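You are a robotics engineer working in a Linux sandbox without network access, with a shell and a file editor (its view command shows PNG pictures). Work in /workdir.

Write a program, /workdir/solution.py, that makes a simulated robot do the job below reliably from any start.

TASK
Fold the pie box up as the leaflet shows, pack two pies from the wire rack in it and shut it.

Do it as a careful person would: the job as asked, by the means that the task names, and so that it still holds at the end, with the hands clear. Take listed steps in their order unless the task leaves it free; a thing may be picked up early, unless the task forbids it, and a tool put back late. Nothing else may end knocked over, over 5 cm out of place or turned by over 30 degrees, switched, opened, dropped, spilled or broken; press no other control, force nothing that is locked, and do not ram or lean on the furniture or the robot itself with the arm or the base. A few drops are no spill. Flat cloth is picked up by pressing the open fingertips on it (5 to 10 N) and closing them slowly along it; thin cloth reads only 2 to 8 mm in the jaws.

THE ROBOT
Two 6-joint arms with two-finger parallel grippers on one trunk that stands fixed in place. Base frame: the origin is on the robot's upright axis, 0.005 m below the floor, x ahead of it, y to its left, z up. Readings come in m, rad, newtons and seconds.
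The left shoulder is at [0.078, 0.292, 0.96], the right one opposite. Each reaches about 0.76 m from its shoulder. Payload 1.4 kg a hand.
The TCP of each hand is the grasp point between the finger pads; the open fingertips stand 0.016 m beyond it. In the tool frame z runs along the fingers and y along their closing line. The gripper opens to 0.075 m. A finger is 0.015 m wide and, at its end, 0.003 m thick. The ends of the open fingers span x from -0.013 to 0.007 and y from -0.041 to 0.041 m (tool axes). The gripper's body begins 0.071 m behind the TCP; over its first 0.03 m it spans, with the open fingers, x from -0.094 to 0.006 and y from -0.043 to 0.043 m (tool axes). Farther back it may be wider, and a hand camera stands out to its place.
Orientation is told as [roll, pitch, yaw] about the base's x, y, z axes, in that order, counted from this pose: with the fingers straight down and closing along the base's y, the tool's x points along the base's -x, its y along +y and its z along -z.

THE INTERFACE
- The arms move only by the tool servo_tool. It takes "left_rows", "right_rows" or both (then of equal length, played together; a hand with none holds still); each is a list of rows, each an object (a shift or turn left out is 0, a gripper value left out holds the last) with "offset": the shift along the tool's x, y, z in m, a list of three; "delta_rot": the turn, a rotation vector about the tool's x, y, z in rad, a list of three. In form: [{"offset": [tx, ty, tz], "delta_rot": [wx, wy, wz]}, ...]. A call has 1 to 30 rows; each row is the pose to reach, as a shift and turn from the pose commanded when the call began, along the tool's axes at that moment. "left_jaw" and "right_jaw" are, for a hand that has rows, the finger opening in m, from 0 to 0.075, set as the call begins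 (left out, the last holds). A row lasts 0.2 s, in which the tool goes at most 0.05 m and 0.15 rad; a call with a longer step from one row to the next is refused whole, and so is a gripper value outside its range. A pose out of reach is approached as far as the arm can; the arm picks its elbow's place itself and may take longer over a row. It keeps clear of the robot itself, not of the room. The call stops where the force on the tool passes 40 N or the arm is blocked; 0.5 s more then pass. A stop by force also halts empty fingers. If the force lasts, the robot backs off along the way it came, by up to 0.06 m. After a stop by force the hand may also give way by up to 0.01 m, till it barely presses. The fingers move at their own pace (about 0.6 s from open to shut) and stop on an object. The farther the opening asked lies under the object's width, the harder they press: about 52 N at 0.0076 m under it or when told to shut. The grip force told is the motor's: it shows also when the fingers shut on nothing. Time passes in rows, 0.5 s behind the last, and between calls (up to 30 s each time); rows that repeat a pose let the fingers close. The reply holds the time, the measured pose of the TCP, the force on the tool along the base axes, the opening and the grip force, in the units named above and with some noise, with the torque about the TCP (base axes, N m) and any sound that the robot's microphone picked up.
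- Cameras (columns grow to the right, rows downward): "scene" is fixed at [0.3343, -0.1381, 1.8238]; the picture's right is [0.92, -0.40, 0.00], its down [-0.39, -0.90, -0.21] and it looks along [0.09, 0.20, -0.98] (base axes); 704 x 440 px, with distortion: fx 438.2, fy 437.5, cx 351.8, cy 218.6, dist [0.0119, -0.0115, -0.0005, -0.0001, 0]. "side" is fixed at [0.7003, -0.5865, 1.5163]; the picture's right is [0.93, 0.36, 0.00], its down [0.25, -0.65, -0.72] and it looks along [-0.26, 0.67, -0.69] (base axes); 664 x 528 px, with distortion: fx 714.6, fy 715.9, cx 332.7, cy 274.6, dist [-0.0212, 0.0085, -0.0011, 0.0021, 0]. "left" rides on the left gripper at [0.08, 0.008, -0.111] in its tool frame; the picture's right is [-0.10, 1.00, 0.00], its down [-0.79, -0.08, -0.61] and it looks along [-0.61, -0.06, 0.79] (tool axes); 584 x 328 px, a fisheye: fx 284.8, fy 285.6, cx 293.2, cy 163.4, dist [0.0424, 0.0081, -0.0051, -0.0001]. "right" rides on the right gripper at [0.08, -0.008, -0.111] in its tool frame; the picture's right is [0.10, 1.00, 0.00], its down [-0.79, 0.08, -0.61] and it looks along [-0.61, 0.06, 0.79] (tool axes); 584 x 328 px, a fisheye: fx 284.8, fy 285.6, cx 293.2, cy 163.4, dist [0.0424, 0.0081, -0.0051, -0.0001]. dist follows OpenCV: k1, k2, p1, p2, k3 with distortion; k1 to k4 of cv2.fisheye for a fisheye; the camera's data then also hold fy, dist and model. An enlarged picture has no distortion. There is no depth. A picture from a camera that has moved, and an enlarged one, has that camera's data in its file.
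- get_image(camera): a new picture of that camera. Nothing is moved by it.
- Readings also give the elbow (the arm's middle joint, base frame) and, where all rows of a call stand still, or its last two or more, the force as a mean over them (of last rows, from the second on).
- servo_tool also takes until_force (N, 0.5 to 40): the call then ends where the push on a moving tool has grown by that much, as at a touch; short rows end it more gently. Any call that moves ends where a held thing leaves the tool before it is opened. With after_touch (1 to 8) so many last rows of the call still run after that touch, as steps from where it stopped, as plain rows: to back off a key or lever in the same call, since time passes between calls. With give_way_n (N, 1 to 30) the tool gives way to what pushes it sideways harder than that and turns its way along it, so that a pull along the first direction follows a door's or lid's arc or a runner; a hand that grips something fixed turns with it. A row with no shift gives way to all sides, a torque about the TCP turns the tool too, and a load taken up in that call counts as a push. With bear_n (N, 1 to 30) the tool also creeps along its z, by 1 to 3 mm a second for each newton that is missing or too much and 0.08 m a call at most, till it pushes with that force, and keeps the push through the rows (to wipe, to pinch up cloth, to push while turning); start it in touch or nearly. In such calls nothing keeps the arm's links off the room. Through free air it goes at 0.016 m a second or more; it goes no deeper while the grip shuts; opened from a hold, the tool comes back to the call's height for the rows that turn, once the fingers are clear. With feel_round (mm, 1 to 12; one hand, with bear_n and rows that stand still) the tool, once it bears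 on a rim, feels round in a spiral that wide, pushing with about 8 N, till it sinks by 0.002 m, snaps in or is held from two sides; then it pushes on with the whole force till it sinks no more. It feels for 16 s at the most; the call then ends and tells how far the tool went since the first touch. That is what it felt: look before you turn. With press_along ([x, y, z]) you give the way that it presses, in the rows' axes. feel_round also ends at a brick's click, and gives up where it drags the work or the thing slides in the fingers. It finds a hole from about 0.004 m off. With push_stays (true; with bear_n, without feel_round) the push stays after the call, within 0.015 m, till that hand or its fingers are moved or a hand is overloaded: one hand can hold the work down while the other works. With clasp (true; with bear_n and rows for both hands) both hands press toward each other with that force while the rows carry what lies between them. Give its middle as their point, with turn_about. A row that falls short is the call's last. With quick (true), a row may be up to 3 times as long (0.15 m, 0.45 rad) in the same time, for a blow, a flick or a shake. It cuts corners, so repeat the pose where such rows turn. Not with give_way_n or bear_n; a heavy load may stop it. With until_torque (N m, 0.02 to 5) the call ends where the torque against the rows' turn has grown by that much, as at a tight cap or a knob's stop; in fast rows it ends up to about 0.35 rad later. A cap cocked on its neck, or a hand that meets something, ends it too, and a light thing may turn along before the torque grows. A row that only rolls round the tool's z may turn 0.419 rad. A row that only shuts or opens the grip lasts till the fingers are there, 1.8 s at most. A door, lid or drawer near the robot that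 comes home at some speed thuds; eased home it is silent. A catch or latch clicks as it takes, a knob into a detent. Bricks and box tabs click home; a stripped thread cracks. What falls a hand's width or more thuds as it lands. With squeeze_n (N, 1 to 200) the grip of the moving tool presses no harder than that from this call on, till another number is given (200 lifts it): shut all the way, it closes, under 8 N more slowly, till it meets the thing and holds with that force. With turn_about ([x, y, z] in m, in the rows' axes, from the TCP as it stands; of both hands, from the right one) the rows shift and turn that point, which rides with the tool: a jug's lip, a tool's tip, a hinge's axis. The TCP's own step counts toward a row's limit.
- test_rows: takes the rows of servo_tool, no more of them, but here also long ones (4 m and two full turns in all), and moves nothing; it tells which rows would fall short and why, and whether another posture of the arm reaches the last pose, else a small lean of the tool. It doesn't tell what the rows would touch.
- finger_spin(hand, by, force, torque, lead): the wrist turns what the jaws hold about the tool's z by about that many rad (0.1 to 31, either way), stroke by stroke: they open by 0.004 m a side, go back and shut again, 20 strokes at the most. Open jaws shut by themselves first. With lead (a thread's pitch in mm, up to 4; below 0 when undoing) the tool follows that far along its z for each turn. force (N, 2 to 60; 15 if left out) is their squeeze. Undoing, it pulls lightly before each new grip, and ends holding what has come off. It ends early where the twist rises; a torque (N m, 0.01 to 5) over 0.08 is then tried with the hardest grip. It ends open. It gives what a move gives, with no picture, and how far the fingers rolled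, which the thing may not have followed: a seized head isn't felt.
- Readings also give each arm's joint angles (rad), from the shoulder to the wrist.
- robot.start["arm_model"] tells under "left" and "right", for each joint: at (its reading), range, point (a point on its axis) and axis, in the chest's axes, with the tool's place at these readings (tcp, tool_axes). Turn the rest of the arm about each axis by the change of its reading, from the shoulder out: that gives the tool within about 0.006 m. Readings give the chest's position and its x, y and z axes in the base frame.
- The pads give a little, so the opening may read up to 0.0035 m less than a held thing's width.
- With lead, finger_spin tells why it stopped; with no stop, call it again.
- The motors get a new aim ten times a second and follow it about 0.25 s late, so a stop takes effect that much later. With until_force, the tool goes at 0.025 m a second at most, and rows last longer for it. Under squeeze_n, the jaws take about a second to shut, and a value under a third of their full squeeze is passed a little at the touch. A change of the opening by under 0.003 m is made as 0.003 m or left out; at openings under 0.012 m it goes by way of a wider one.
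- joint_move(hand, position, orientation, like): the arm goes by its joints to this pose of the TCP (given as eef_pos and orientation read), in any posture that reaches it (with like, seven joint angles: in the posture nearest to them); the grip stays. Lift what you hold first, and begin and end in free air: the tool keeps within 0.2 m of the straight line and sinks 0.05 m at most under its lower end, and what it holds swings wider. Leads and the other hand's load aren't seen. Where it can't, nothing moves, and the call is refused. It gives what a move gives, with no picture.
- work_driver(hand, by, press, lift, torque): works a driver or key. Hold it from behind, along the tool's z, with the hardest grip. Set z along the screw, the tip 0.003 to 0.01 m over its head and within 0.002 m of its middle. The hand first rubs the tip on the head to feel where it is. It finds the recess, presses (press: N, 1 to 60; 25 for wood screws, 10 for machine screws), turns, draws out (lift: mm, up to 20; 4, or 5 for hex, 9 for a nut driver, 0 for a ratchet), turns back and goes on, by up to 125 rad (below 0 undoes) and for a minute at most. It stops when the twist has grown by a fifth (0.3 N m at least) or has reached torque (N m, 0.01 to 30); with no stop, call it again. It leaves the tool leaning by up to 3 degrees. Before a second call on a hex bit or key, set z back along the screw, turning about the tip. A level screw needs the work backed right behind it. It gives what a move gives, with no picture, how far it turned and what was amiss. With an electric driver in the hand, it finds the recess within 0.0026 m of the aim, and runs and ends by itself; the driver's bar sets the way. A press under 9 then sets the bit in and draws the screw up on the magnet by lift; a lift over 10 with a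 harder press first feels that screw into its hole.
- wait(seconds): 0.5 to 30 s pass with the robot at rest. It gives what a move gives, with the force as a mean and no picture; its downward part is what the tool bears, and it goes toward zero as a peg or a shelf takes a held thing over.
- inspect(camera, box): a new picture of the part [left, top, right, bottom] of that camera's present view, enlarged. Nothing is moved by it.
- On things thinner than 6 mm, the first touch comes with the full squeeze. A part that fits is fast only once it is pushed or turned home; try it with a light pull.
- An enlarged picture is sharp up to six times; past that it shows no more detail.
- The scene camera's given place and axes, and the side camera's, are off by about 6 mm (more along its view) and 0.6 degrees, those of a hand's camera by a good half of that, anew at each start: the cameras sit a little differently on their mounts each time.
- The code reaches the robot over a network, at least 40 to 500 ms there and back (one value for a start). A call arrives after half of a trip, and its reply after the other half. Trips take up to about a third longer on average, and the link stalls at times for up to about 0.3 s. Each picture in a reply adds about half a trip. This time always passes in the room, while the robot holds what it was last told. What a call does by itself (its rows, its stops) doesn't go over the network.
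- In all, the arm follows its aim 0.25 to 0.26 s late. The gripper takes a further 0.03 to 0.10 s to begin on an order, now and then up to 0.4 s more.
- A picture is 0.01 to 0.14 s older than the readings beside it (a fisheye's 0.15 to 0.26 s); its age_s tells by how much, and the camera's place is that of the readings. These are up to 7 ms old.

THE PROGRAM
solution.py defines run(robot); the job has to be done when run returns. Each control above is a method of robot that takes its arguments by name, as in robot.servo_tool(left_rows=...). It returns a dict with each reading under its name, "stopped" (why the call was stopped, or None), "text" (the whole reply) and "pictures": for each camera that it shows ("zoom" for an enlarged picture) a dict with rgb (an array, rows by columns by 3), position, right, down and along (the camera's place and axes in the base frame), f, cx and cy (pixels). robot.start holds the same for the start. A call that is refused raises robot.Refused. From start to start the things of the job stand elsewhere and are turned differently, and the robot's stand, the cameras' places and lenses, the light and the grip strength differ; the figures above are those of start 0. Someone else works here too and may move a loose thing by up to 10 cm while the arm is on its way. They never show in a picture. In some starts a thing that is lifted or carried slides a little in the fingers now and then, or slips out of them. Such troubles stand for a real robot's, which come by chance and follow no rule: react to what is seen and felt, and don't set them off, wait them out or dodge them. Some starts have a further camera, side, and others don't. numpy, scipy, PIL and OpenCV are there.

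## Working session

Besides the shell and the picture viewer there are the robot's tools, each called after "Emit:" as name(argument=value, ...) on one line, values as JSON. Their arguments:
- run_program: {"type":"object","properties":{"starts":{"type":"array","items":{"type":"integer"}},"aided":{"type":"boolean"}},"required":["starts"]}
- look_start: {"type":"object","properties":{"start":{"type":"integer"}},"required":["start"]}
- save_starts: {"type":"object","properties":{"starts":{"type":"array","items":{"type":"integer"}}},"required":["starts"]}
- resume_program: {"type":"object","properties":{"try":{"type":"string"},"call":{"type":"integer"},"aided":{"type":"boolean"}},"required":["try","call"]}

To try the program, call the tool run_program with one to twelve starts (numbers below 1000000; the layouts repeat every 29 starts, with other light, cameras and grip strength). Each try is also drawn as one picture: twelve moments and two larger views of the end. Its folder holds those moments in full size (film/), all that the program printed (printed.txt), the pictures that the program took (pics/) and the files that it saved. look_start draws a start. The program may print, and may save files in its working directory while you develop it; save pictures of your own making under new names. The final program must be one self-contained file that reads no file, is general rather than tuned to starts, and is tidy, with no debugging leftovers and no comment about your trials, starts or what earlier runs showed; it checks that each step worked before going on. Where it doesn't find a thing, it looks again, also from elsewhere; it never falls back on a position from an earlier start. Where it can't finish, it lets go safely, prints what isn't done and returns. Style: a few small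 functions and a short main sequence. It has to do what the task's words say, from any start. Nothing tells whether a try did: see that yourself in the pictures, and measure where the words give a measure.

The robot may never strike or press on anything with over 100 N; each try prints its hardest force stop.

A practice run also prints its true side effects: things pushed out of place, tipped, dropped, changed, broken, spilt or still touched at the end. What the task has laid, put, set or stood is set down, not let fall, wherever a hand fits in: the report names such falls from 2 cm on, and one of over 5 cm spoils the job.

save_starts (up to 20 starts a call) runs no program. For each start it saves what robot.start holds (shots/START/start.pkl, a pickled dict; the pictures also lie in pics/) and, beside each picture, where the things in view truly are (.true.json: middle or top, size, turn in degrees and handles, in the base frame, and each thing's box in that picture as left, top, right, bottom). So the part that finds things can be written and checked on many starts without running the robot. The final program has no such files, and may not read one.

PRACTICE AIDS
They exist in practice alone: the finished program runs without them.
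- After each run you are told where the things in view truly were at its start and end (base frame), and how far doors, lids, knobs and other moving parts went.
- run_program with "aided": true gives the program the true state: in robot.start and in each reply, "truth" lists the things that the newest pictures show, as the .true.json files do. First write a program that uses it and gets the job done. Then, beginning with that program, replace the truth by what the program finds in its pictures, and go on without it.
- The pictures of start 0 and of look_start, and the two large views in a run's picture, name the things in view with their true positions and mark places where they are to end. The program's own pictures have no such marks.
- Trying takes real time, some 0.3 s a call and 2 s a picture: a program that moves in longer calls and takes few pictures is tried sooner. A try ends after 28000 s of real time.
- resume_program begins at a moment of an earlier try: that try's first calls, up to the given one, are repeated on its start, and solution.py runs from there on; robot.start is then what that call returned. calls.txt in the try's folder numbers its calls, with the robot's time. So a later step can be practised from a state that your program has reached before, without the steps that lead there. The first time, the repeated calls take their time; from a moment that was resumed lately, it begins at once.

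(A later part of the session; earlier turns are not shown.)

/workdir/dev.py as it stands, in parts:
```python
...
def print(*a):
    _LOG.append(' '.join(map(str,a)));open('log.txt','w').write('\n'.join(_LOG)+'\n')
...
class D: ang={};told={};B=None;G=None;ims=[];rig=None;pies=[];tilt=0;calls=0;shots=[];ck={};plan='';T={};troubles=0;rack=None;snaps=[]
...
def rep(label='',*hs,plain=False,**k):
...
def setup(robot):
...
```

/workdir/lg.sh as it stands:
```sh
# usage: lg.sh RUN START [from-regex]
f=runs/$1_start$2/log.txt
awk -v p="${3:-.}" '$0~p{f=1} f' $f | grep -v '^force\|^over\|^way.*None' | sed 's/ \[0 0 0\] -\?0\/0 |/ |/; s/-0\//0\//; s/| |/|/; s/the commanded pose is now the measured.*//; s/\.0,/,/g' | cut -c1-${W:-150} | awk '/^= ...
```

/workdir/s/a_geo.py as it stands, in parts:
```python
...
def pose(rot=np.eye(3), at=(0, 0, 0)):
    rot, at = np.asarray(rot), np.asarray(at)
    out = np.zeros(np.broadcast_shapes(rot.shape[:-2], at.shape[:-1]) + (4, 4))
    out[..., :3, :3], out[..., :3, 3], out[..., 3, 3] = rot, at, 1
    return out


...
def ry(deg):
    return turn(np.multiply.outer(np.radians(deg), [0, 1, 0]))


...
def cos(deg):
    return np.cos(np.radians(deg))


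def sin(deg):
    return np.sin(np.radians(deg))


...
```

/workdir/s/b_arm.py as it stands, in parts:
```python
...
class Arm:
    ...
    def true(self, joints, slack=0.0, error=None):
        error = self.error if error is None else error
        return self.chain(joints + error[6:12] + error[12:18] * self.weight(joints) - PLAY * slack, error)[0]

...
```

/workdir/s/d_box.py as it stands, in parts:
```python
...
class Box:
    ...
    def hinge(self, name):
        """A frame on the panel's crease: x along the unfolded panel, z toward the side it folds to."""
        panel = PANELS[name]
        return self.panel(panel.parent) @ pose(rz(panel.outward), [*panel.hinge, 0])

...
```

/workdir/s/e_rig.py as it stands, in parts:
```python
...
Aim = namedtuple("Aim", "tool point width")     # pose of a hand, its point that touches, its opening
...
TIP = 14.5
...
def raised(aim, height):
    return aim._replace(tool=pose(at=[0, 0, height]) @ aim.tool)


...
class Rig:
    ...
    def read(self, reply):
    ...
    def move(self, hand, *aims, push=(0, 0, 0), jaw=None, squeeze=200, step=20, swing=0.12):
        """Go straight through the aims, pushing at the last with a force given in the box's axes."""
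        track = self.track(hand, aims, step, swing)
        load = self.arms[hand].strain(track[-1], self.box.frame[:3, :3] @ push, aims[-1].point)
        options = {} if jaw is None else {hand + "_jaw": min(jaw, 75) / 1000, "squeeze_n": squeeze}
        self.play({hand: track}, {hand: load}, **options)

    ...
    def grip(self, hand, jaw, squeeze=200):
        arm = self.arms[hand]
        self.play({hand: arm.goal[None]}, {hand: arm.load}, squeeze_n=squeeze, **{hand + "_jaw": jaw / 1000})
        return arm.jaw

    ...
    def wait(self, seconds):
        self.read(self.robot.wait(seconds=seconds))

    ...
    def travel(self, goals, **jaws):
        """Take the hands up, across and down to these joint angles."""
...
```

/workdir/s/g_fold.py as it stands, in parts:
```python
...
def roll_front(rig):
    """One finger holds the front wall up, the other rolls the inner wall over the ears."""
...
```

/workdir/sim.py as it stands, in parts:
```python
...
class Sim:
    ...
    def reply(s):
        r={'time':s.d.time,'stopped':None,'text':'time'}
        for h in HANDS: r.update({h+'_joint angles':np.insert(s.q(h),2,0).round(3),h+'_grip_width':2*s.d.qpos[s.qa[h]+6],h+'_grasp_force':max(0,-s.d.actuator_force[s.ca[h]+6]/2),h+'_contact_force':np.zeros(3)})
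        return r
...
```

```bash
cd /workdir && cat s/f_see.py
```

```text
# ---------------------------------------------------------------- seeing

Marks = namedtuple("Marks", "index spots normals")      # edge points, where they show, and the way across the edge there
# What tells a thing from its surroundings: mixes of the logarithms of red, green and blue, and of thin grey lines.
PALE = [(0, 0, 1, 0), (-1, 0, 1, 0)]
WOODEN = [(0, 0.5, 0, 0), (0, 1, -1, 0)]
BAKED = [(0.5, 0, -0.25, 0)]
WIRY, STEEL = [(0, 0, 0, 1.5)], [(-1, 0, 1, 0)]
PIE, RACK = (50, 94), (189, 122)


def adjust(misfit, spread):
    """The values, of about this spread, that make the misfits least; gross misfits count little."""
    def costs(values):
        errors = misfit(values * spread)
        return np.r_[errors / (1 + errors ** 2) ** 0.35, values]
    return least_squares(costs, np.zeros(len(spread)), ftol=1e-4, max_nfev=30).x * spread


class View:
    """A picture and where it was taken from; the balls that fill the robot are blotted out."""

    def __init__(self, picture, camera, centres, radii):
        self.picture, self.camera = picture, camera
        shade = np.log(cv2.GaussianBlur(picture["rgb"].astype(np.float32), (0, 0), 0.7) + 8)
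        brush = np.ones([int(picture["f"] / 220) * 2 + 1] * 2)
        self.shade = np.dstack([shade, cv2.dilate(cv2.morphologyEx(shade[..., 2] - shade[..., 0], cv2.MORPH_TOPHAT, brush), brush)])
        for centre, radius in zip(place(inv(camera), centres), radii):
            if centre[2] > 0.3 * norm(centre) and norm(centre) > 1.5 * radius:
                cv2.circle(self.shade, np.int32(pixels(picture, centre)), int(picture["f"] * radius / norm(centre)), (np.nan,) * 4, -1)

    def spots(self, points):
        return pixels(self.picture, place(inv(self.camera), points))

    def across(self, edges):
        """Where edge points show, and the step of a millimetre out of their faces, in pixels."""
        spots = self.spots(edges[..., 0, :])
        along = unit(self.spots(edges[..., 0, :] + edges[..., 1, :]) - spots)
        scale = self.picture["f"] / norm(edges[..., 0, :] - self.camera[:3, 3], axis=-1, keepdims=True)
        return spots, along[..., ::-1] * [-1, 1] * scale

    def contrast(self, edges, tints, reach):
        """For each of a batch of outlines, the share of it where both tints are stronger inside than outside."""
        spots, out = self.across(edges)
        step = (sample(self.shade, spots - reach * out) - sample(self.shade, spots + reach * out)) @ np.transpose(tints)
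        return np.nan_to_num(np.clip(step.min(-1) / 0.2, 0, 1), nan=0.15).mean(-1)

    def marks(self, box, reach):
        """The sharpest drop in blue within so many pixels of each edge point that shows."""
        edges = box.edges()
        index = np.flatnonzero(box.shown(edges, self.camera[:3, 3]))
        spots, out = self.across(edges[index])
        normals, ways = unit(out), np.arange(-reach - 1.5, reach + 1.6, 0.25)
        blue = sample(self.shade, spots[:, None] + normals[:, None] * ways[:, None])[..., 2]
        drop = np.nan_to_num(np.exp(blue[:, :-8]) - np.exp(blue[:, 8:])) / np.exp(blue.max(1, keepdims=True))
        peak = drop.argmax(1)
        good = (drop.max(1) > 0.07) & (peak > 0) & (peak < drop.shape[1] - 1)
        return Marks(index[good], (spots + normals * ways[peak + 4, None])[good], normals[good])

    def misfit(self, marks, edges, camera):
        """By how many pixels the edge points would miss their marks from there."""
        return ((pixels(self.picture, place(inv(camera), edges[marks.index, 0])) - marks.spots) * marks.normals).sum(-1)

    def align(self, box, swing):
        """Correct the camera's place, which may be turned by so many degrees, by how it shows the flat blank."""
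        edges = box.edges()
        turns = pose(turn(np.radians(grid(*[np.linspace(-swing, swing, count) for count in (27, 27, 5)]))))
        self.camera = self.camera @ turns[self.contrast(moved(self.camera @ inv(self.camera @ turns), edges[::6]), PALE, 6).argmax()]
        for reach in (12, 7, 4, 2):
            marks = self.marks(box, reach)
            self.camera = self.camera @ nudge(adjust(lambda twist: self.misfit(marks, edges, self.camera @ nudge(twist)) * 3 / reach,
                                                     np.repeat([10, 0.03], 3)))


def search(views, edges, tints, batches, reach, rise=0):
    """The frame, among batches of them and then round the best, in which an outline shows best, and how well."""
    def scores(frames):
        return np.mean([view.contrast(moved(frames, edges), tints, reach) for view in views], 0)
    frames = np.array([batch[scores(batch).argmax()] for batch in batches])
    for step in (reach / 2, reach / 4, reach / 6):
        frame, reach = frames[scores(frames).argmax()], max(2 * step, 1.5)
        steps = grid(*[range(-3, 4)] * 3, range(-rise, rise + 1)) * step
        frames = pose(turn(steps[:, :1] * [0, 0, 1 / norm(edges[:, 0], axis=1).max()]) @ frame[:3, :3], frame[:3, 3] + steps[:, 1:])
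    return frames[scores(frames).argmax()], scores(frames).max()


def oblong(length, width):
    return np.multiply([(-1, -1), (1, -1), (1, 1), (-1, 1)], (length / 2, width / 2))


def straight(length):
    """An edge along y, with its thing on the high side of x."""
    return np.array([((0, y, 0), (0, -1, 0)) for y in np.linspace(-length / 2, length / 2, 50)])


def find_blank(views):
    places = grid(range(220, 700, 12), range(-350, 450, 12), [TABLE_HEIGHT])
    return search(views, Box(pose()).edges()[::8], PALE, (pose(rz(angle), places) for angle in range(0, 360, 4)), 9, rise=5)


def find_brink(views, box):
    """The table's edge between the robot and the box."""
    return search(views, straight(1300), WOODEN, (pose(rz(angle), box[:3, 3]) @ pose(at=grid(range(-450, -60, 8), [0], [0]))
                                                  for angle in range(-70, 71)), 30)


def find_leaflet(views, box, brink):
    """The lower edge of the leaflet that stands behind the box."""
    places = place(pose(brink[:3, :3], box[:3, 3]), grid(range(150, 420, 6), range(-300, 301, 15), [0]))
    return search(views, rim(np.add(oblong(120, 410), (60, 0)), 10)[np.r_[:12, 53:106]], PALE, (pose(rz(angle) @ brink[:3, :3], places) for angle in range(-30, 31, 2)), 9)


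def nearby(frame, shift, step, angles):
    places = place(frame, grid(*[np.arange(-shift, shift + 1, step)] * 2, [0]))
    return (pose(rz(angle) @ frame[:3, :3], places) for angle in angles)


def spot_rack(views, height):
    return search(views, rim(oblong(*RACK) * 1.05, 14), WIRY, nearby(pose(at=[520, 0, height + 10]), 450, 9, range(0, 180, 7)), 9)


def find_rack(views, frame, shift):
    """The rack's bright frame and wires."""
    wires = np.concatenate([rim(oblong(*RACK), 9), rim(oblong(*RACK) * [0.965, 0.945], 9) * [[1], [-1]]])
    return search(views, wires, STEEL, nearby(frame, shift, 3, np.arange(-shift, shift + 1, 5) / 2), 1.8)


def find_pie(views, frame, shift):
    return search(views, rim(oblong(*PIE)), BAKED, nearby(frame, shift, 5, range(0, 180, 8)), 7)


def viewpoint(target, rot, distance):
    """A hand whose camera has the target in sight, above the fingers."""
    return Aim(pose(rot @ DOWN, target) @ pose(at=[distance * sin(19) - 80, 0, 111 - distance * cos(19)]), np.zeros(3), 0)


def tour(rig, hand, count=16):
    """Pictures of the blank from many postures of an arm, with its joint angles and gear play at each."""
    arm = rig.arms[hand]

    def aims(spin, tilt, roll, x, distance):
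        target = place(rig.box.frame, [x, 0, 0])
        return [viewpoint(target, rz(heading(target - arm.foot)) @ ry(-tilt) @ rx(roll) @ rz(spin), distance)]
    ways = [plan.way for plan in rig.plans(hand, aims, range(-100, 101, 25), (-15, 0, 15, 30, 45), range(-40, 41, 20),
                                           (-140, -60, 20), (250, 310)) if plan.cost < 0.2]
    shots = []
    for way in sorted(map(tuple, np.random.default_rng(0).permutation(ways)[:count])):
        rig.approach(**{hand: aims(*way)[0]})
        rig.wait(0.5)
        shots.append((rig.view(hand), arm.joints, arm.slack))
    return tuple(map(np.array, zip(*shots)))


def calibrate(rig, tours):
    """Find the arms' errors and the blank's place from what the hand cameras saw; gives the share of the edges that fit."""
    box, arms = rig.box, rig.arms.values()
    edges = box.edges()

    def cameras(values):
        frame = box.frame @ pose(rz(values[-1]), values[-4:-1])
        for arm, error, (_, joints, slack) in zip(arms, ERROR_MEAN + values[:-4].reshape(2, -1), tours):
            yield from box.frame @ inv(frame) @ arm.camera(joints, slack, error)

    def misfit(values):
        return np.concatenate([view.misfit(mark, edges, camera) for view, mark, camera in zip(views, marks, cameras(values))])
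    views = [view for seen, *_ in tours for view in seen]
    for view in views:
        view.align(box, 9)
    for noise in (8, 2):
        marks = [view.marks(box, 3) for view in views]
        values = adjust(lambda values: misfit(values) / noise, np.r_[ERROR_SPREAD, ERROR_SPREAD, 12, 12, 15, 0.6])
        for view, camera in zip(views, cameras(values)):
            view.camera = camera
    for arm, error in zip(arms, values[:-4].reshape(2, -1)):
        arm.error = ERROR_MEAN + error
    rig.box = Box(box.frame @ pose(rz(values[-1]), values[-4:-1]))
    return np.mean(np.abs(misfit(values)) < 1.5)


def around(frame, length, width, middle=0):
    return place(frame, grid([middle - length / 2, middle + length / 2], [-width / 2, width / 2], [0, 40]))


def survey(rig):
    """Find the things on the table, then measure the errors of arms and cameras against the flat blank."""
    rig.approach()
    views = [rig.view(camera) for camera in rig.mounts]
    frame, seen = find_blank(views)
    rig.box, (rig.brink, _), (rig.rack, _) = Box(frame), find_brink(views, frame), spot_rack(views, frame[2, 3])
    rig.leaflet, _ = find_leaflet(views, frame, rig.brink)
    if seen < 0.3:
        raise Trouble("no blank in sight")
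    fit = calibrate(rig, [tour(rig, hand) for hand in HANDS])
    rep("calibrated %.2f %.2f" % (seen, fit), plain=True)
    rig.approach()
    for camera, before in zip(rig.mounts, views):
        view = rig.view(camera, around(rig.box.frame, 520, 320, -58))
        view.align(rig.box, 2)
        rig.mounts[camera] = view.camera @ inv(camera_pose(view.picture))
    rig.rack[2, 3] = rig.box.frame[2, 3] + 10
    rig.pies = [rig.rack @ pose(at=[x, 0, 10]) for x in (-44, 44)]
    look_at_rack(rig)


def look_at_rack(rig):
    views = [rig.view(camera, around(rig.rack, 300, 260)) for camera in rig.mounts]
    before, (rig.rack, seen) = rig.rack, find_rack(views, rig.rack, 45)
    rep("rack %.2f" % seen, plain=True)
    rig.pies = [find_pie(views, rig.rack @ inv(before) @ pie, 20)[0] if norm((pie - before)[:3, 3]) < 70 else pie for pie in rig.pies]


def lookout(rig, hand):
    """A hand beside the box that looks down at it and hides little of it from the other cameras."""
    side = 1 if hand == "left" else -1
    target = place(rig.box.frame, [-35, 0, 20]) + [0, 50 * side, 0]
    return rig.plans(hand, lambda roll, spin, distance: [viewpoint(target, rz(spin) @ rx(-side * roll), distance)],
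                     (45, 35, 25, 10), (0, 20, -20), (460, 400),
                     dislike=lambda roll, spin, distance: (abs(spin) - roll - distance / 10) / 100)[0].aims[0]


def box_views(rig):
    rig.approach(**{hand: lookout(rig, hand) for hand in HANDS})
    points = np.concatenate([rig.box.edges()[::10, 0] + margin for margin in grid([-30, 30], [-30, 30], [0])])
    views = [rig.view(camera, points) for camera in rig.mounts]
    rig.wait(0.5)
    return views + [rig.view(hand) for hand in HANDS]
```

```bash
cd /workdir && for s in 27 44; do echo "--- $s"; W=260 sh lg.sh 062 $s | tail -5 | cut -c1-2500; done; echo; W=400 sh lg.sh 062 53 "== inner wall" | head -2 | cut -c1-2500; grep -n "force" runs/062_start53/log.txt | tail -24 | cut -c1-200
```

```text
--- 27
== right back ear plan 0.79 [l, 0.41, 160, 46, -3, -85, 1, 0, r, 0.29, 160, 35, -45, 35, 0]; ready c500 |e[0 1 2] w34 P[0 0 -1]; turned c504 [0 0 1] 0/1 |RB160 |e[2 -1 1] w2 P[0 0 0]; look t1058 c516 |RB92; 
== front wall plan 0.01 [l, 0.01, left side, 20, -30, -1]; led c522 [3 0 0] 0/0 |LS92 FW21 |e[1 -1 -1] w2 P[-1 0 2]; look t1093 c532 [3 0 0] 0/0 |LS88; 
== inner wall plan 1.70 [r, 0.17, 20, -1, l, 1.33, -45, 0, 45, -35, 0]; NOTE c575 ['stopped in row 1 (right hand): the held thing left the tool; ; pinch c577 [4 1 0] 0/0 |LS89 FW90 WT69 IW111 |e[4 -1 0] w8 P[-1 0 -1]; eased 8 c579 [3 1 0] 0/0 |e[3 -1 0] w9 P[0 0 0]; look t1177 c591 [186 -94 273] 2/47 |WT71 IW109 BW-10; 
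== tabs plan 0.16 [r, 0.16, 90, 0, -1]; NOTE c593 ['heard: thud, thud']; pinch c594 [-36 158 -676] -42/176 |e[0 0 0] w0 P[0 0 0]; eased 35 c596 [-36 158 -676] -42/176 |e[0 1 0] w0 P[0 0 0]; tab c603 [-36 158 -676] -42/176 |e[5 -21 -34] w0 P[0 0 -1]; tab c608 [-36 158 -676] -42/176 |e[6 -27 -40] w0 P[0 -1 -5]; look t1219 c617 [-36 158 -676] -42/176 |; 
== tabs plan 0.14 [l, 0.14, 90, 15, -1]; pinch c620 [0 0 -676] 0/176 |e[-1 0 2] w0 P[0 0 0]; eased 39 c622 [0 0 -676] 0/176 |e[-1 0 2] w0 P[0 0 0]; tab c629 [0 0 -676] 0/176 |e[-15 -47 -54] w0 P[-1 -1 -4]; tab c634 [0 0 -676] 0/176 |e[-16 -38 -57] w0 P[0 -2 -9]; look t1268 c644 [0 0 -676] 0/176 |; EXC Trouble('tabs') [('run', 1488), ('main', 1494), ('job', 1399), ('attempt', 1382)]; END [('-325 81 702', 0), ('-238 94 702', 0)] LS88 RS88 LF90 RF90 RB92 FW90 WT71 IW109 LID-0 FL-1 RW0 LB92 BW-10 LW0; 
--- 44
== left side plan 1.76 [l, 1.76, 28, 0, -1]; bent c236 [-1 20 0] 1/0 |LS107 |e[1 18 3] w5 P[-1 -2 -10]; look t465 c246 [0 9 0] 1/0 |LS59; 
== left side plan 1.80 [l, 1.8, 28, 0, -1]; bent c254 [0 14 0] 1/0 |LS110 |e[1 14 2] w4 P[-1 -1 -9]; look t497 c264 [0 7 0] 1/0 |LS63; 
== left side way 0.2 [410 150 -85]; led c269 [4 -68 0] 34/0 |LS77 |e[-2 2 2] w2 P[0 0 -1]; look t524 c279 [1 3 0] 1/0 |LS63; plan 0.18 [l, 0.18, 33, 0, -1]; bent c293 [0 -1 0] 0/0 |e[0 -9 0] w27 P[0 0 -23]; look t566 c306 [0 -1 0] 0/0 |LS81 LF-0 LB-0; 
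== left side plan 0.37 [l, 0.37, 33, 0, -1]; NOTE c319 ['stopped in row 1 (left hand): the force on the tool passed its limit at 40 N (the readings are from after the stop); ; TROUBLE stopped in row 1 (left hand): the force on the tool passed its limit at 40 N (the readings are from after the stop); ; look t602 c332 [-328 18 122] 81/56 |LS77 LF-6 LB-6 BW9 LID15 RS5 RB12; 
== left side plan 0.11 [l, 0.11, 33, 0, -1]; bent c346 [30 -78 0] -21/0 |e[-1 -9 -1] w24 P[0 0 -22]; EXC IndexError('list index out of range') [('run', 1488), ('main', 1494), ('job', 1391), ('attempt', 1377), ('true_look', 1471), ('box_views', 881), ('lookout', 875)]; END [('282 -443 26', 0), ('368 -427 26', 0)] LS74 LF-6 LB-6 BW-0 LID-0 FL0 LW0 RS0 RF0 RB1 FW0 WT0 IW0 RW0; 


== inner wall plan 1.96 [r, 0.17, 20, -1, l, 1.58, -45, 0, 45, -35, 0]; pinch c637 [4 0 1] 0/1 |WT68 IW112 |e[3 -1 -4] w8 P[0 -1 1]; eased 9 c639 [4 0 1] 0/1 |e[2 -1 -4] w9 P[0 0 1]; NOTE c640 ['stopped in row 1 (left hand): the force on the tool passed its limit at 40 N (the readings are from after the stop); ; TROUBLE stopped in row 1 (left hand): the force on the tool passed its limit at 40 N (the readings are from after the stop); ; look t1143 c653 [193 -90 277] -4/44 |LS90 BW-11 WT74 IW106; 
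145:force c596 [0 0 0] -0/0 | |e[2 1 0] w0 P[0 0 0]
146:force c597 [0 0 0] -0/0 | |e[1 0 0] w0 P[0 0 0]
147:force c598 [0 0 0] 0/0 |FW34 WT3 IW2 |e[2 -2 -6] w15 P[1 -1 2]
148:force c599 [0 0 0] -0/0 |FW46 WT5 IW4 |e[4 -2 -6] w30 P[1 -1 2]
149:force c600 [0 0 0] -0/0 |FW63 |e[4 -3 -3] w44 P[0 0 2]
150:force c601 [0 0 0] -0/0 |FW80 |e[1 3 5] w44 P[-2 1 0]
151:force c603 [0 0 0] -0/0 |FW90 |e[-2 5 5] w44 P[0 -1 0]
152:force c604 [0 0 0] -0/0 |WT10 IW8 |e[6 3 0] w44 P[-2 0 -1]
153:force c605 [0 0 0] -0/0 |WT24 IW12 |e[2 3 6] w44 P[-4 1 -3]
154:force c608 [0 0 0] -0/0 |WT44 |e[-6 3 8] w44 P[-2 0 -5]
155:force c611 [0 0 0] -0/0 |FW76 WT89 |e[2 3 -1] w50 P[1 0 -5]
156:force c612 [0 0 0] 0/0 |FW74 WT95 IW10 |e[4 2 1] w54 P[1 0 -5]
157:force c613 [0 0 0] 0/0 | |e[4 2 3] w54 P[0 0 -7]
158:force c616 [0 0 0] -0/0 |FW76 |e[6 2 2] w59 P[-6 2 -12]
159:force c618 [0 0 0] -0/0 |RF105 FW86 WT93 |e[-5 1 -2] w59 P[-5 1 -10]
160:force c619 [0 0 0] -0/0 |RF102 FW90 WT90 IW13 |e[-5 1 -5] w70 P[-1 0 -7]
161:force c620 [0 0 0] -0/0 | |e[-4 1 2] w74 P[0 0 -7]
162:force c623 [0 0 0] -0/0 |RF100 WT87 IW24 |e[-4 0 2] w70 P[1 1 -10]
163:force c626 [0 0 0] -0/0 |RF90 WT94 IW49 |e[3 -4 -14] w66 P[3 -3 7]
164:force c629 [1 0 0] -0/0 |LF89 FW85 WT82 IW44 |e[-5 -2 5] w60 P[5 -1 5]
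165:force c632 [2 0 0] 0/0 |WT78 IW54 |e[-6 -3 6] w51 P[6 2 0]
166:force c635 [4 0 0] 0/0 |FW89 WT91 IW67 |e[6 1 -3] w46 P[3 1 3]
169:NOTE c640 ['stopped in row 1 (left hand): the force on the tool passed its limit at 40 N (the readings are from after the stop); the commanded pose is now the measured one']
170:TROUBLE stopped in row 1 (left hand): the force on the tool passed its limit at 40 N (the readings are from after the stop); the commanded pose is now the measured one c640 [10 1 0] 0/0 |IW86 |e[-
```

```bash
cd /workdir && ls runs/062_start27/ runs/062_start27/film | head -40; sed -n '574,592p' runs/062_start27/calls.txt | cut -c1-260; sed -n '317,333p' runs/062_start44/calls.txt | cut -c1-260
```

```text
runs/062_start27/:
calls.txt
ck.pkl
film
film.png
log.txt
pics
printed.txt
shots.pkl
snaps.jpg
solution.py

runs/062_start27/film:
00_0s.png
01_59s.png
02_106s.png
03_150s.png
04_216s.png
05_304s.png
06_428s.png
07_591s.png
08_819s.png
09_964s.png
10_1133s.png
11_1274s.png
574 1151.0 s servo_tool
575 1152.7 s servo_tool
576 1155.0 s servo_tool
577 1156.0 s servo_tool
578 1157.5 s servo_tool
579 1160.4 s wait
580 1161.8 s servo_tool
581 1163.2 s servo_tool
582 1165.2 s servo_tool
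583 1166.2 s joint_move
584 1167.2 s joint_move
585 1173.4 s servo_tool
586 1173.7 s inspect
587 1174.1 s inspect
588 1175.6 s wait
589 1175.8 s get_image
590 1176.3 s get_image
591 1177.7 s wait
592 1179.1 s servo_tool
317 586.0 s servo_tool
318 586.8 s servo_tool
319 587.8 s servo_tool
320 587.9 s inspect
321 589.4 s servo_tool
322 591.1 s servo_tool
323 592.2 s servo_tool
324 593.0 s joint_move
325 593.9 s joint_move
326 599.7 s servo_tool
327 599.9 s inspect
328 600.2 s inspect
329 601.4 s wait
330 601.5 s get_image
331 601.7 s get_image
332 602.9 s wait
333 604.2 s servo_tool
```

```bash
cd /workdir; grep -H "^pinch\|^eased\|^tab \|click" runs/05[6-9]*/log.txt runs/06[01]*/log.txt | sed 's/runs.//; s/.log.txt//' | cut -c1-130
```

```text
057_start1:eased t1501 [-3 1 0] -0/0 |LID0 FL62 |e[-2 -1 -1] w2 P[1 0 1] |e[0 -2 -3] w0 P[-4 0 -16]
059_start1:pinch c551 [0 0 0] -0/0 |LS88 RS88 LF90 WT74 IW107 |e[-3 -2 2] w9 P[0 0 -1]
059_start1:NOTE c566 ['heard: click, click']
059_start1:tab c567 [0 0 0] -0/0 |WT90 IW89 |e[-1 -1 -3] w0 P[0 0 -22]
059_start1:tab c572 [0 0 0] -0/0 | |e[1 -1 -4] w0 P[0 0 -22]
059_start12:pinch c519 [1 1 0] -0/0 |WT72 IW108 |e[-1 0 2] w8 P[0 0 -1]
059_start12:NOTE c534 ['heard: click, click']
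059_start12:tab c535 [0 0 0] 0/0 |FW90 WT90 IW89 |e[-1 -1 0] w0 P[0 0 -24]
059_start12:tab c540 [0 0 0] 0/0 | |e[1 -1 -1] w0 P[0 0 -24]
059_start3:pinch c558 [0 1 0] 0/0 |LS88 WT73 IW107 |e[-1 -1 3] w8 P[0 0 -1]
059_start3:NOTE c573 ['heard: click, click']
059_start3:tab c574 [0 0 0] 0/0 |WT90 IW89 |e[-1 -3 -3] w0 P[0 0 -23]
059_start3:tab c579 [0 0 0] 0/0 | |e[3 -3 -3] w0 P[0 0 -23]
059_start5:pinch c530 [0 0 0] 0/0 |WT22 IW54 |e[4 3 4] w36 P[-1 0 -1]
059_start5:pinch c677 [0 0 -661] 0/166 | |e[0 -2 0] w0 P[0 0 1]
059_start5:pinch c800 [0 0 -662] 0/166 | |e[-1 1 0] w0 P[0 0 0]
060_start1:pinch c589 [1 0 0] -0/0 |WT74 IW106 |e[-2 1 5] w9 P[0 1 -1]
060_start1:NOTE c604 ['heard: click, click']
060_start1:tab c605 [0 0 0] -0/0 |FW90 WT90 IW89 |e[-1 -2 -2] w0 P[0 0 -23]
060_start1:tab c610 [-1 0 0] -0/0 | |e[-1 -2 -4] w0 P[0 0 -22]
060_start12:pinch c580 [1 1 0] 0/0 |FW90 WT69 IW111 |e[-2 2 4] w9 P[0 0 -1]
060_start12:tab c596 [0 0 0] 0/0 |IW108 |e[1 -1 1] w0 P[0 0 -25]
060_start12:tab c601 [0 0 0] 0/0 | |e[0 -3 -1] w0 P[0 0 -24]
060_start12:tab c616 [0 0 0] 0/0 | |e[-1 -1 0] w0 P[0 0 -24]
060_start12:tab c621 [0 0 0] 0/0 | |e[2 -1 0] w0 P[0 0 -24]
060_start5:tab c598 [19 -13 0] -1/0 |LS31 RS36 LF154 FW81 WT127 RF157 IW14 |e[-25 -19 -42] w0 P[0 -1 -1]
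060_start5:tab c603 [50 54 0] 15/0 |LS34 LF168 FW126 WT86 RF168 IW8 |e[-22 -28 -51] w0 P[0 -1 -2]
060_start5:tab c618 [-34 0 1] -10/0 |LS31 FW0 WT155 RF99 IW24 |e[-18 -19 -50] w0 P[-2 -2 -7]
060_start5:tab c623 [-81 5 0] -8/0 |LF97 FW24 WT82 IW9 |e[-21 -34 -55] w0 P[-2 -1 -8]
```

```bash
cd /workdir
cat build.py; cat t_job.py; cat > t.py <<'E'
look=true_look
def tip(label,hand='right'):
    a=D.ang;f,w,i=a['front wall'],a['wall top'],a['inner wall']
    x=69+51*cos(f)+6.5*cos(f+w)+51.8*cos(f+w+i);z=51*sin(f)+6.5*sin(f+w)+51.8*sin(f+w+i)
    print('%s: %.1f %.1f %.1f tip %.2f %.2f w%.1f F%.0f ears %.1f %.1f'%(label,f,w,i,x,z,D.rig.arms[hand].jaw,D.rig.reply[hand+'_grasp_force'],a['left front ear'],a['right front ear']))
def clinch(rig,hand):
    tip('start')
    for sq in (7,10,14,18,24,32,200):
        rig.grip(hand,0,squeeze=sq);rig.wait(1);tip('sq%d'%sq)
    arm=rig.arms[hand];home=arm.true(arm.goal);H=rig.box.hinge('front wall')
    for lab,T in [('roll+',pose(ry(6))),('0',pose()),('roll-',pose(ry(-6))),('0',pose()),('x+',pose(at=[6,0,0])),('x-',pose(at=[-6,0,0])),('0',pose())]:
        rig.move(hand,*[Aim(H@T@inv(H)@home,np.zeros(3),9)]*3);tip(lab)
    for sq in (7,4,2,1):
        rig.grip(hand,0,squeeze=sq);rig.wait(1);tip('sq%d'%sq)
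    for w in (13,17,25,75):
        rig.grip(hand,w);tip('w%d'%w)
def main(robot):
    rig=setup(robot)
    list(roll_front(rig))
E
python3 build.py 062:53:590
```

```text
# usage: build.py [run_startN:call ...]  -> embeds those checkpoints
import sys,glob,pickle,zlib,base64
src=''.join(open(f).read() for f in sorted(glob.glob('s/[a-y]_*.py'))+['dev.py','t.py'])
CK=[]
for a in sys.argv[1:]:
    r,s,c=a.split(':');K=pickle.load(open(f'runs/{r}_start{s}/ck.pkl','rb'));m=[(t,k) for t,k in K.items() if pickle.loads(k)['D']['calls']==int(c)];assert m,a;CK+=m
    print(a,m[0][0],[l[:60] for l in open(f'runs/{r}_start{s}/calls.txt') if l.split()[0].strip(':.')==c])
src+=f"\nSTATES={base64.b64encode(zlib.compress(pickle.dumps(CK)))!r}\n"
open('solution.py','w').write(src);compile(src,'s','exec')
look=true_look
def main(robot):
    job(setup(robot))
062:53:590 1072.1 ['590 1072.1 s wait\n']
```

Emit:
resume_program(try="062_start53", call=590, aided=true)

```text
start 53: the program ran to its end; ended at 1157 s after 69 calls; force stops 0; side effects: pie box front is still touched; pie box inner is still touched; picture: runs/063_start53/film.png
truly, at the start (base frame, m): pie box middle [0.451, 0.182, 0.739], turned 50.0 degrees; pie middle [0.612, -0.008, 0.765], turned -171.0 degrees; pie box inside top [0.45, 0.183, 0.741], turned 50.0 degrees; pie middle [0.7, -0.001, 0.765], turned -178.0 degrees; pie box back wall middle [0.378, 0.243, 0.739], turned to -0.0 degrees (shut 90.0, open 0.0); pie box lid middle [0.31, 0.3, 0.739], turned to -0.0 degrees (shut 90.0, open 0.0); pie box left back ear middle [0.31, 0.16, 0.739], turned to 0.0 degrees (shut 90.0, open 0.0); pie box right back ear middle [0.448, 0.324, 0.739], turned to 0.0 degrees (shut 90.0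, open 0.0); pie box left lid wing middle [0.246, 0.229, 0.739], turned to 0.0 degrees (shut 90.0, open 0.0); pie box right lid wing middle [0.37, 0.376, 0.739], turned to 0.0 degrees (shut 90.0, open 0.0); pie box left side middle [0.382, 0.1, 0.739], turned to 0.0 degrees (shut 90.0, open 0.0); pie box right side middle [0.52, 0.263, 0.739], turned to -0.0 degrees (shut 90.0, open 0.0); pie box lid flap middle [0.245, 0.355, 0.739], turned to 0.0 degrees (shut 90.0, open 0.0); pie box front wall middle [0.523, 0.12, 0.739], turned to -0.0 degrees (shut 90.0, open 0.0); pie box left front ear middle [0.455, 0.038, 0.739], turned to -0.0 degrees (shut 90.0, open 0.0); pie box right front ear middle [0.592, 0.202, 0.739], turned to -0.0 degrees (shut 90.0, open 0.0)
truly, at the end (base frame, m): pie box middle [0.302, -0.401, 0.95], turned -44.0 degrees; pie middle [0.612, -0.008, 0.765], turned -171.0 degrees; pie box inside top [0.303, -0.401, 0.951], turned -44.0 degrees; pie middle [0.7, -0.001, 0.765], turned -178.0 degrees; pie box front wall middle [0.262, -0.458, 0.975], turned to 90.0 degrees (shut 90.0, open 0.0); pie box inner wall middle [0.267, -0.454, 0.977], turned to 109.5 degrees (shut 90.0, open 0.0); pie box wall top middle [0.272, -0.463, 0.999], turned to 70.7 degrees (shut 90.0, open 0.0); pie box right front ear middle [0.298, -0.489, 0.954], turned to 89.6 degrees (shut 90.0, open 0.0); pie box left front ear middle [0.229, -0.423, 0.995], turned to 89.6 degrees (shut 90.0, open 0.0); pie box right side middle [0.363, -0.46, 0.941], turned to 89.8 degrees (shut 90.0, open 0.0); pie box left side middle [0.255, -0.356, 1.006], turned to 89.8 degrees (shut 90.0, open 0.0); pie box right back ear middle [0.389, -0.395, 0.952], turned to 91.4 degrees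 (shut 90.0, open 0.0); pie box left back ear middle [0.319, -0.327, 0.994], turned to 91.0 degrees (shut 90.0, open 0.0); pie box back wall middle [0.367, -0.333, 0.948], turned to -1.0 degrees (shut 90.0, open 0.0); pie box lid middle [0.428, -0.268, 0.946], turned to -0.0 degrees (shut 90.0, open 0.0); pie box right lid wing middle [0.494, -0.327, 0.908], turned to 0.3 degrees (shut 90.0, open 0.0)
truly, parts that move: pie box back wall turns from 90 (shut) to 0 (open) degrees: -0 at the start, -3.9 to 0.8 on the way, -1 at the end; pie box lid turns from 90 (shut) to 0 (open) degrees: -0 at the start, -2.5 to 0.2 on the way, -0 at the end; pie box left back ear turns from 90 (shut) to 0 (open) degrees: 0 at the start, -41.3 to 159.1 on the way, 91 at the end; pie box right back ear turns from 90 (shut) to 0 (open) degrees: 0 at the start, -41.7 to 159.6 on the way, 91.4 at the end; pie box left lid wing turns from 90 (shut) to 0 (open) degrees: 0 at the start, 0 to 0.1 on the way, 0.1 at the end; pie box right lid wing turns from 90 (shut) to 0 (open) degrees: 0 at the start, 0 to 0.3 on the way, 0.3 at the end; pie box left side turns from 90 (shut) to 0 (open) degrees: 0 at the start, 0 to 149.9 on the way, 89.8 at the end; pie box right side turns from 90 (shut) to 0 (open) degrees: -0 at the start, -0 to 150 on the way, 89.8 at the end
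```

```bash
cd /workdir; grep -v "^force" runs/063_start53/log.txt | cut -c1-170
```

```text
resume c590 [0 0 0] 0/0 |LS90 RS90 LF90 RF91 LB91 RB92 FW21
NOTE c636 ['stopped in row 2 (right hand): the held thing left the tool; the commanded pose is now the measured one']
start: 88.3 85.8 70.4 tip 41.75 4.89 w29.9 F1 ears 89.5 89.5
sq7: 88.9 87.6 75.6 tip 47.57 2.09 w23.6 F6 ears 89.6 89.6
sq10: 88.7 86.6 77.3 tip 48.19 2.09 w22.8 F6 ears 89.5 89.5
sq14: 89.5 81.1 84.7 tip 49.89 1.96 w20.7 F12 ears 89.6 89.6
sq18: 90.5 68.7 106.1 tip 58.23 1.68 w12.9 F13 ears 90.0 90.0
sq24: 90.0 70.3 109.8 tip 62.97 1.39 w8.8 F20 ears 89.6 89.6
sq32: 90.3 70.4 109.7 tip 62.96 1.35 w8.7 F31 ears 89.8 89.8
sq200: 90.3 70.4 109.8 tip 63.05 1.35 w8.5 F52 ears 89.8 89.8
roll+: 89.9 69.2 110.8 tip 62.93 1.52 w9.2 F52 ears 89.6 89.6
0: 90.4 71.5 108.6 tip 62.92 1.22 w8.5 F52 ears 89.8 89.8
EXC Trouble('out of reach') [('run', 1488), ('main', 1510), ('roll_front', 1150), ('clinch', 1503), ('move', 540), ('track', 535)]
END [('199 198 25', 0), ('198 287 25', 0)] LS90 RS90 LF90 RF90 LB91 RB92 FW90 BW0 LID-0 FL0 LW0 RW0 WT72 IW109
```

```bash
cd /workdir && python3 - <<'E'
s=open('t.py').read()
a=s.index('def clinch');b=s.index('def main')
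s=s[:a]+'''def clinch(rig,hand):
    arm=rig.arms[hand];aim=Aim(arm.true(arm.goal),np.array([0,0,TIP]),9)
    rig.move(hand,raised(aim,3))
    rig.grip(hand,0);tip('hard')
    rig.grip(hand,0,squeeze=10);tip('sq10');rep('',hand)
    for p in (4,8,12,16,20,24):
        rig.move(hand,aim,aim,push=(0,0,-p));tip('p%d'%p);rep('',hand)
    rig.move(hand,aim,aim,aim,aim);tip('off');rep('',hand)
    for w in (17,75):
        rig.grip(hand,w);tip('w%d'%w)
'''+s[b:]
open('t.py','w').write(s)
E
python3 build.py 062:53:590
```

```text
062:53:590 1072.1 ['590 1072.1 s wait\n']
```

Emit:
resume_program(try="062_start53", call=590, aided=true)

```text
start 53: the program ran to its end; ended at 1147 s after 65 calls; force stops 0; side effects: none; picture: runs/064_start53/film.png
truly, at the start (base frame, m): pie box middle [0.451, 0.182, 0.739], turned 50.0 degrees; pie middle [0.612, -0.008, 0.765], turned -171.0 degrees; pie box inside top [0.45, 0.183, 0.741], turned 50.0 degrees; pie middle [0.7, -0.001, 0.765], turned -178.0 degrees; pie box back wall middle [0.378, 0.243, 0.739], turned to -0.0 degrees (shut 90.0, open 0.0); pie box lid middle [0.31, 0.3, 0.739], turned to -0.0 degrees (shut 90.0, open 0.0); pie box left back ear middle [0.31, 0.16, 0.739], turned to 0.0 degrees (shut 90.0, open 0.0); pie box right back ear middle [0.448, 0.324, 0.739], turned to 0.0 degrees (shut 90.0, open 0.0); pie box left lid wing middle [0.246, 0.229, 0.739], turned to 0.0 degrees (shut 90.0, open 0.0); pie box right lid wing middle [0.37, 0.376, 0.739], turned to 0.0 degrees (shut 90.0, open 0.0); pie box left side middle [0.382, 0.1, 0.739], turned to 0.0 degrees (shut 90.0, open 0.0); pie box right side middle [0.52, 0.263, 0.739], turned to -0.0 degrees (shut 90.0, open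 0.0); pie box lid flap middle [0.245, 0.355, 0.739], turned to 0.0 degrees (shut 90.0, open 0.0); pie box front wall middle [0.523, 0.12, 0.739], turned to -0.0 degrees (shut 90.0, open 0.0); pie box left front ear middle [0.455, 0.038, 0.739], turned to -0.0 degrees (shut 90.0, open 0.0); pie box right front ear middle [0.592, 0.202, 0.739], turned to -0.0 degrees (shut 90.0, open 0.0)
truly, at the end (base frame, m): pie box middle [0.402, 0.18, 0.739], turned 5.0 degrees; pie middle [0.612, -0.008, 0.765], turned -171.0 degrees; pie box inside top [0.402, 0.182, 0.741], turned 5.0 degrees; pie middle [0.7, -0.001, 0.765], turned -178.0 degrees; pie box left lid wing middle [0.289, 0.358, 0.739], turned to 0.1 degrees (shut 90.0, open 0.0); pie box lid flap middle [0.378, 0.448, 0.739], turned to 0.0 degrees (shut 90.0, open 0.0); pie box lid middle [0.385, 0.364, 0.739], turned to -0.0 degrees (shut 90.0, open 0.0); teal t-shirt middle [-0.036, 0.632, 0.761], its own corners (two of the hem, then the upper outer ends) [[-0.074, 0.55, 0.739], [0.015, 0.57, 0.753], [0.067, 0.624, 0.749], [-0.138, 0.665, 0.739]], the middle of its top edge [0.054, 0.698, 0.752], 24% lying open; box leaflet middle [0.537, 0.52, 0.87], turned -39.0 degrees; pie box left back ear middle [0.343, 0.24, 0.765], turned to 91.2 degrees (shut 90.0, open 0.0); pie box back wall middle [0.394, 0.275, 0.739], turned to 0.0 degrees (shut 90.0, open 0.0); pie box right lid wing middle [0.481, 0.376, 0.739], turned to 0.1 degrees (shut 90.0, open 0.0); pie box right back ear middle [0.449, 0.25, 0.765], turned to 91.4 degrees (shut 90.0, open 0.0); pie box left side middle [0.321, 0.173, 0.765], turned to 89.9 degrees (shut 90.0, open 0.0)
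truly, parts that move: pie box back wall turns from 90 (shut) to 0 (open) degrees: -0 at the start, -0 to 0.1 on the way, 0 at the end; pie box lid turns from 90 (shut) to 0 (open) degrees: -0 at the start, -0.1 to -0 on the way, -0 at the end; pie box left back ear turns from 90 (shut) to 0 (open) degrees: 0 at the start, 0 to 91.3 on the way, 91.2 at the end; pie box right back ear turns from 90 (shut) to 0 (open) degrees: 0 at the start, 0 to 91.5 on the way, 91.4 at the end; pie box left lid wing turns from 90 (shut) to 0 (open) degrees: 0 at the start, 0 to 0.1 on the way, 0.1 at the end; pie box right lid wing turns from 90 (shut) to 0 (open) degrees: 0 at the start, 0 to 0.1 on the way, 0.1 at the end; pie box left side turns from 90 (shut) to 0 (open) degrees: 0 at the start, 0 to 90.8 on the way, 89.9 at the end; pie box right side turns from 90 (shut) to 0 (open) degrees: -0 at the start, -0 to 91.7 on the way, 89.9 at the end
```

```bash
cd /workdir; grep -v "^force" runs/064_start53/log.txt | cut -c1-170
```

```text
resume c590 [0 0 0] 0/0 |LS90 RS90 LF90 RF91 LB91 RB92 FW21
hard: 90.1 69.5 110.6 tip 63.00 1.47 w8.5 F52 ears 89.7 89.7
sq10: 90.1 69.6 110.4 tip 62.91 1.46 w9.0 F13 ears 89.7 89.7
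 c641 [3 1 0] 0/0 |FW90 WT70 IW110 |e[2 -4 -3] w9 P[0 0 1]
p4: 90.1 69.8 110.2 tip 62.90 1.43 w9.0 F13 ears 89.7 89.7
 c642 [3 1 0] 0/0 | |e[2 -3 0] w9 P[0 0 -4]
p8: 90.0 70.0 110.0 tip 62.89 1.42 w9.0 F14 ears 89.6 89.6
 c643 [3 1 0] 0/0 | |e[3 -4 -2] w9 P[0 1 -8]
p12: 90.0 73.6 106.6 tip 62.95 1.04 w9.2 F14 ears 89.6 89.6
 c644 [3 1 0] 0/0 |WT74 IW107 |e[2 -5 -3] w9 P[0 0 -12]
NOTE c645 ['heard: click, click']
p16: 90.0 80.5 99.9 tip 62.95 0.27 w9.2 F10 ears 89.6 89.6
 c645 [3 1 0] 0/0 |WT80 IW100 |e[3 -6 -5] w9 P[0 0 -15]
p20: 90.4 80.9 99.5 tip 62.94 0.19 w9.5 F12 ears 89.9 89.9
 c646 [3 1 0] 0/0 | |e[4 -7 -11] w10 P[1 0 -17]
p24: 90.5 80.9 99.5 tip 62.94 0.18 w9.4 F10 ears 90.0 90.0
 c647 [3 1 0] 0/0 | |e[5 -9 -16] w9 P[1 0 -20]
off: 90.4 80.9 99.5 tip 62.94 0.19 w9.2 F10 ears 89.9 89.9
 c648 [3 1 0] 0/0 | |e[2 -3 -8] w9 P[0 0 2]
w17: 89.5 80.7 98.4 tip 61.77 0.32 w17.2 F0 ears 89.6 89.6
w75: 89.5 80.7 98.4 tip 61.77 0.32 w75.0 F0 ears 89.6 89.6
END [('207 192 26', 0), ('208 280 26', 0)] LS90 RS90 LF90 RF90 LB91 RB91 FW90 BW0 LID-0 FL0 LW0 RW0 WT81 IW98
```

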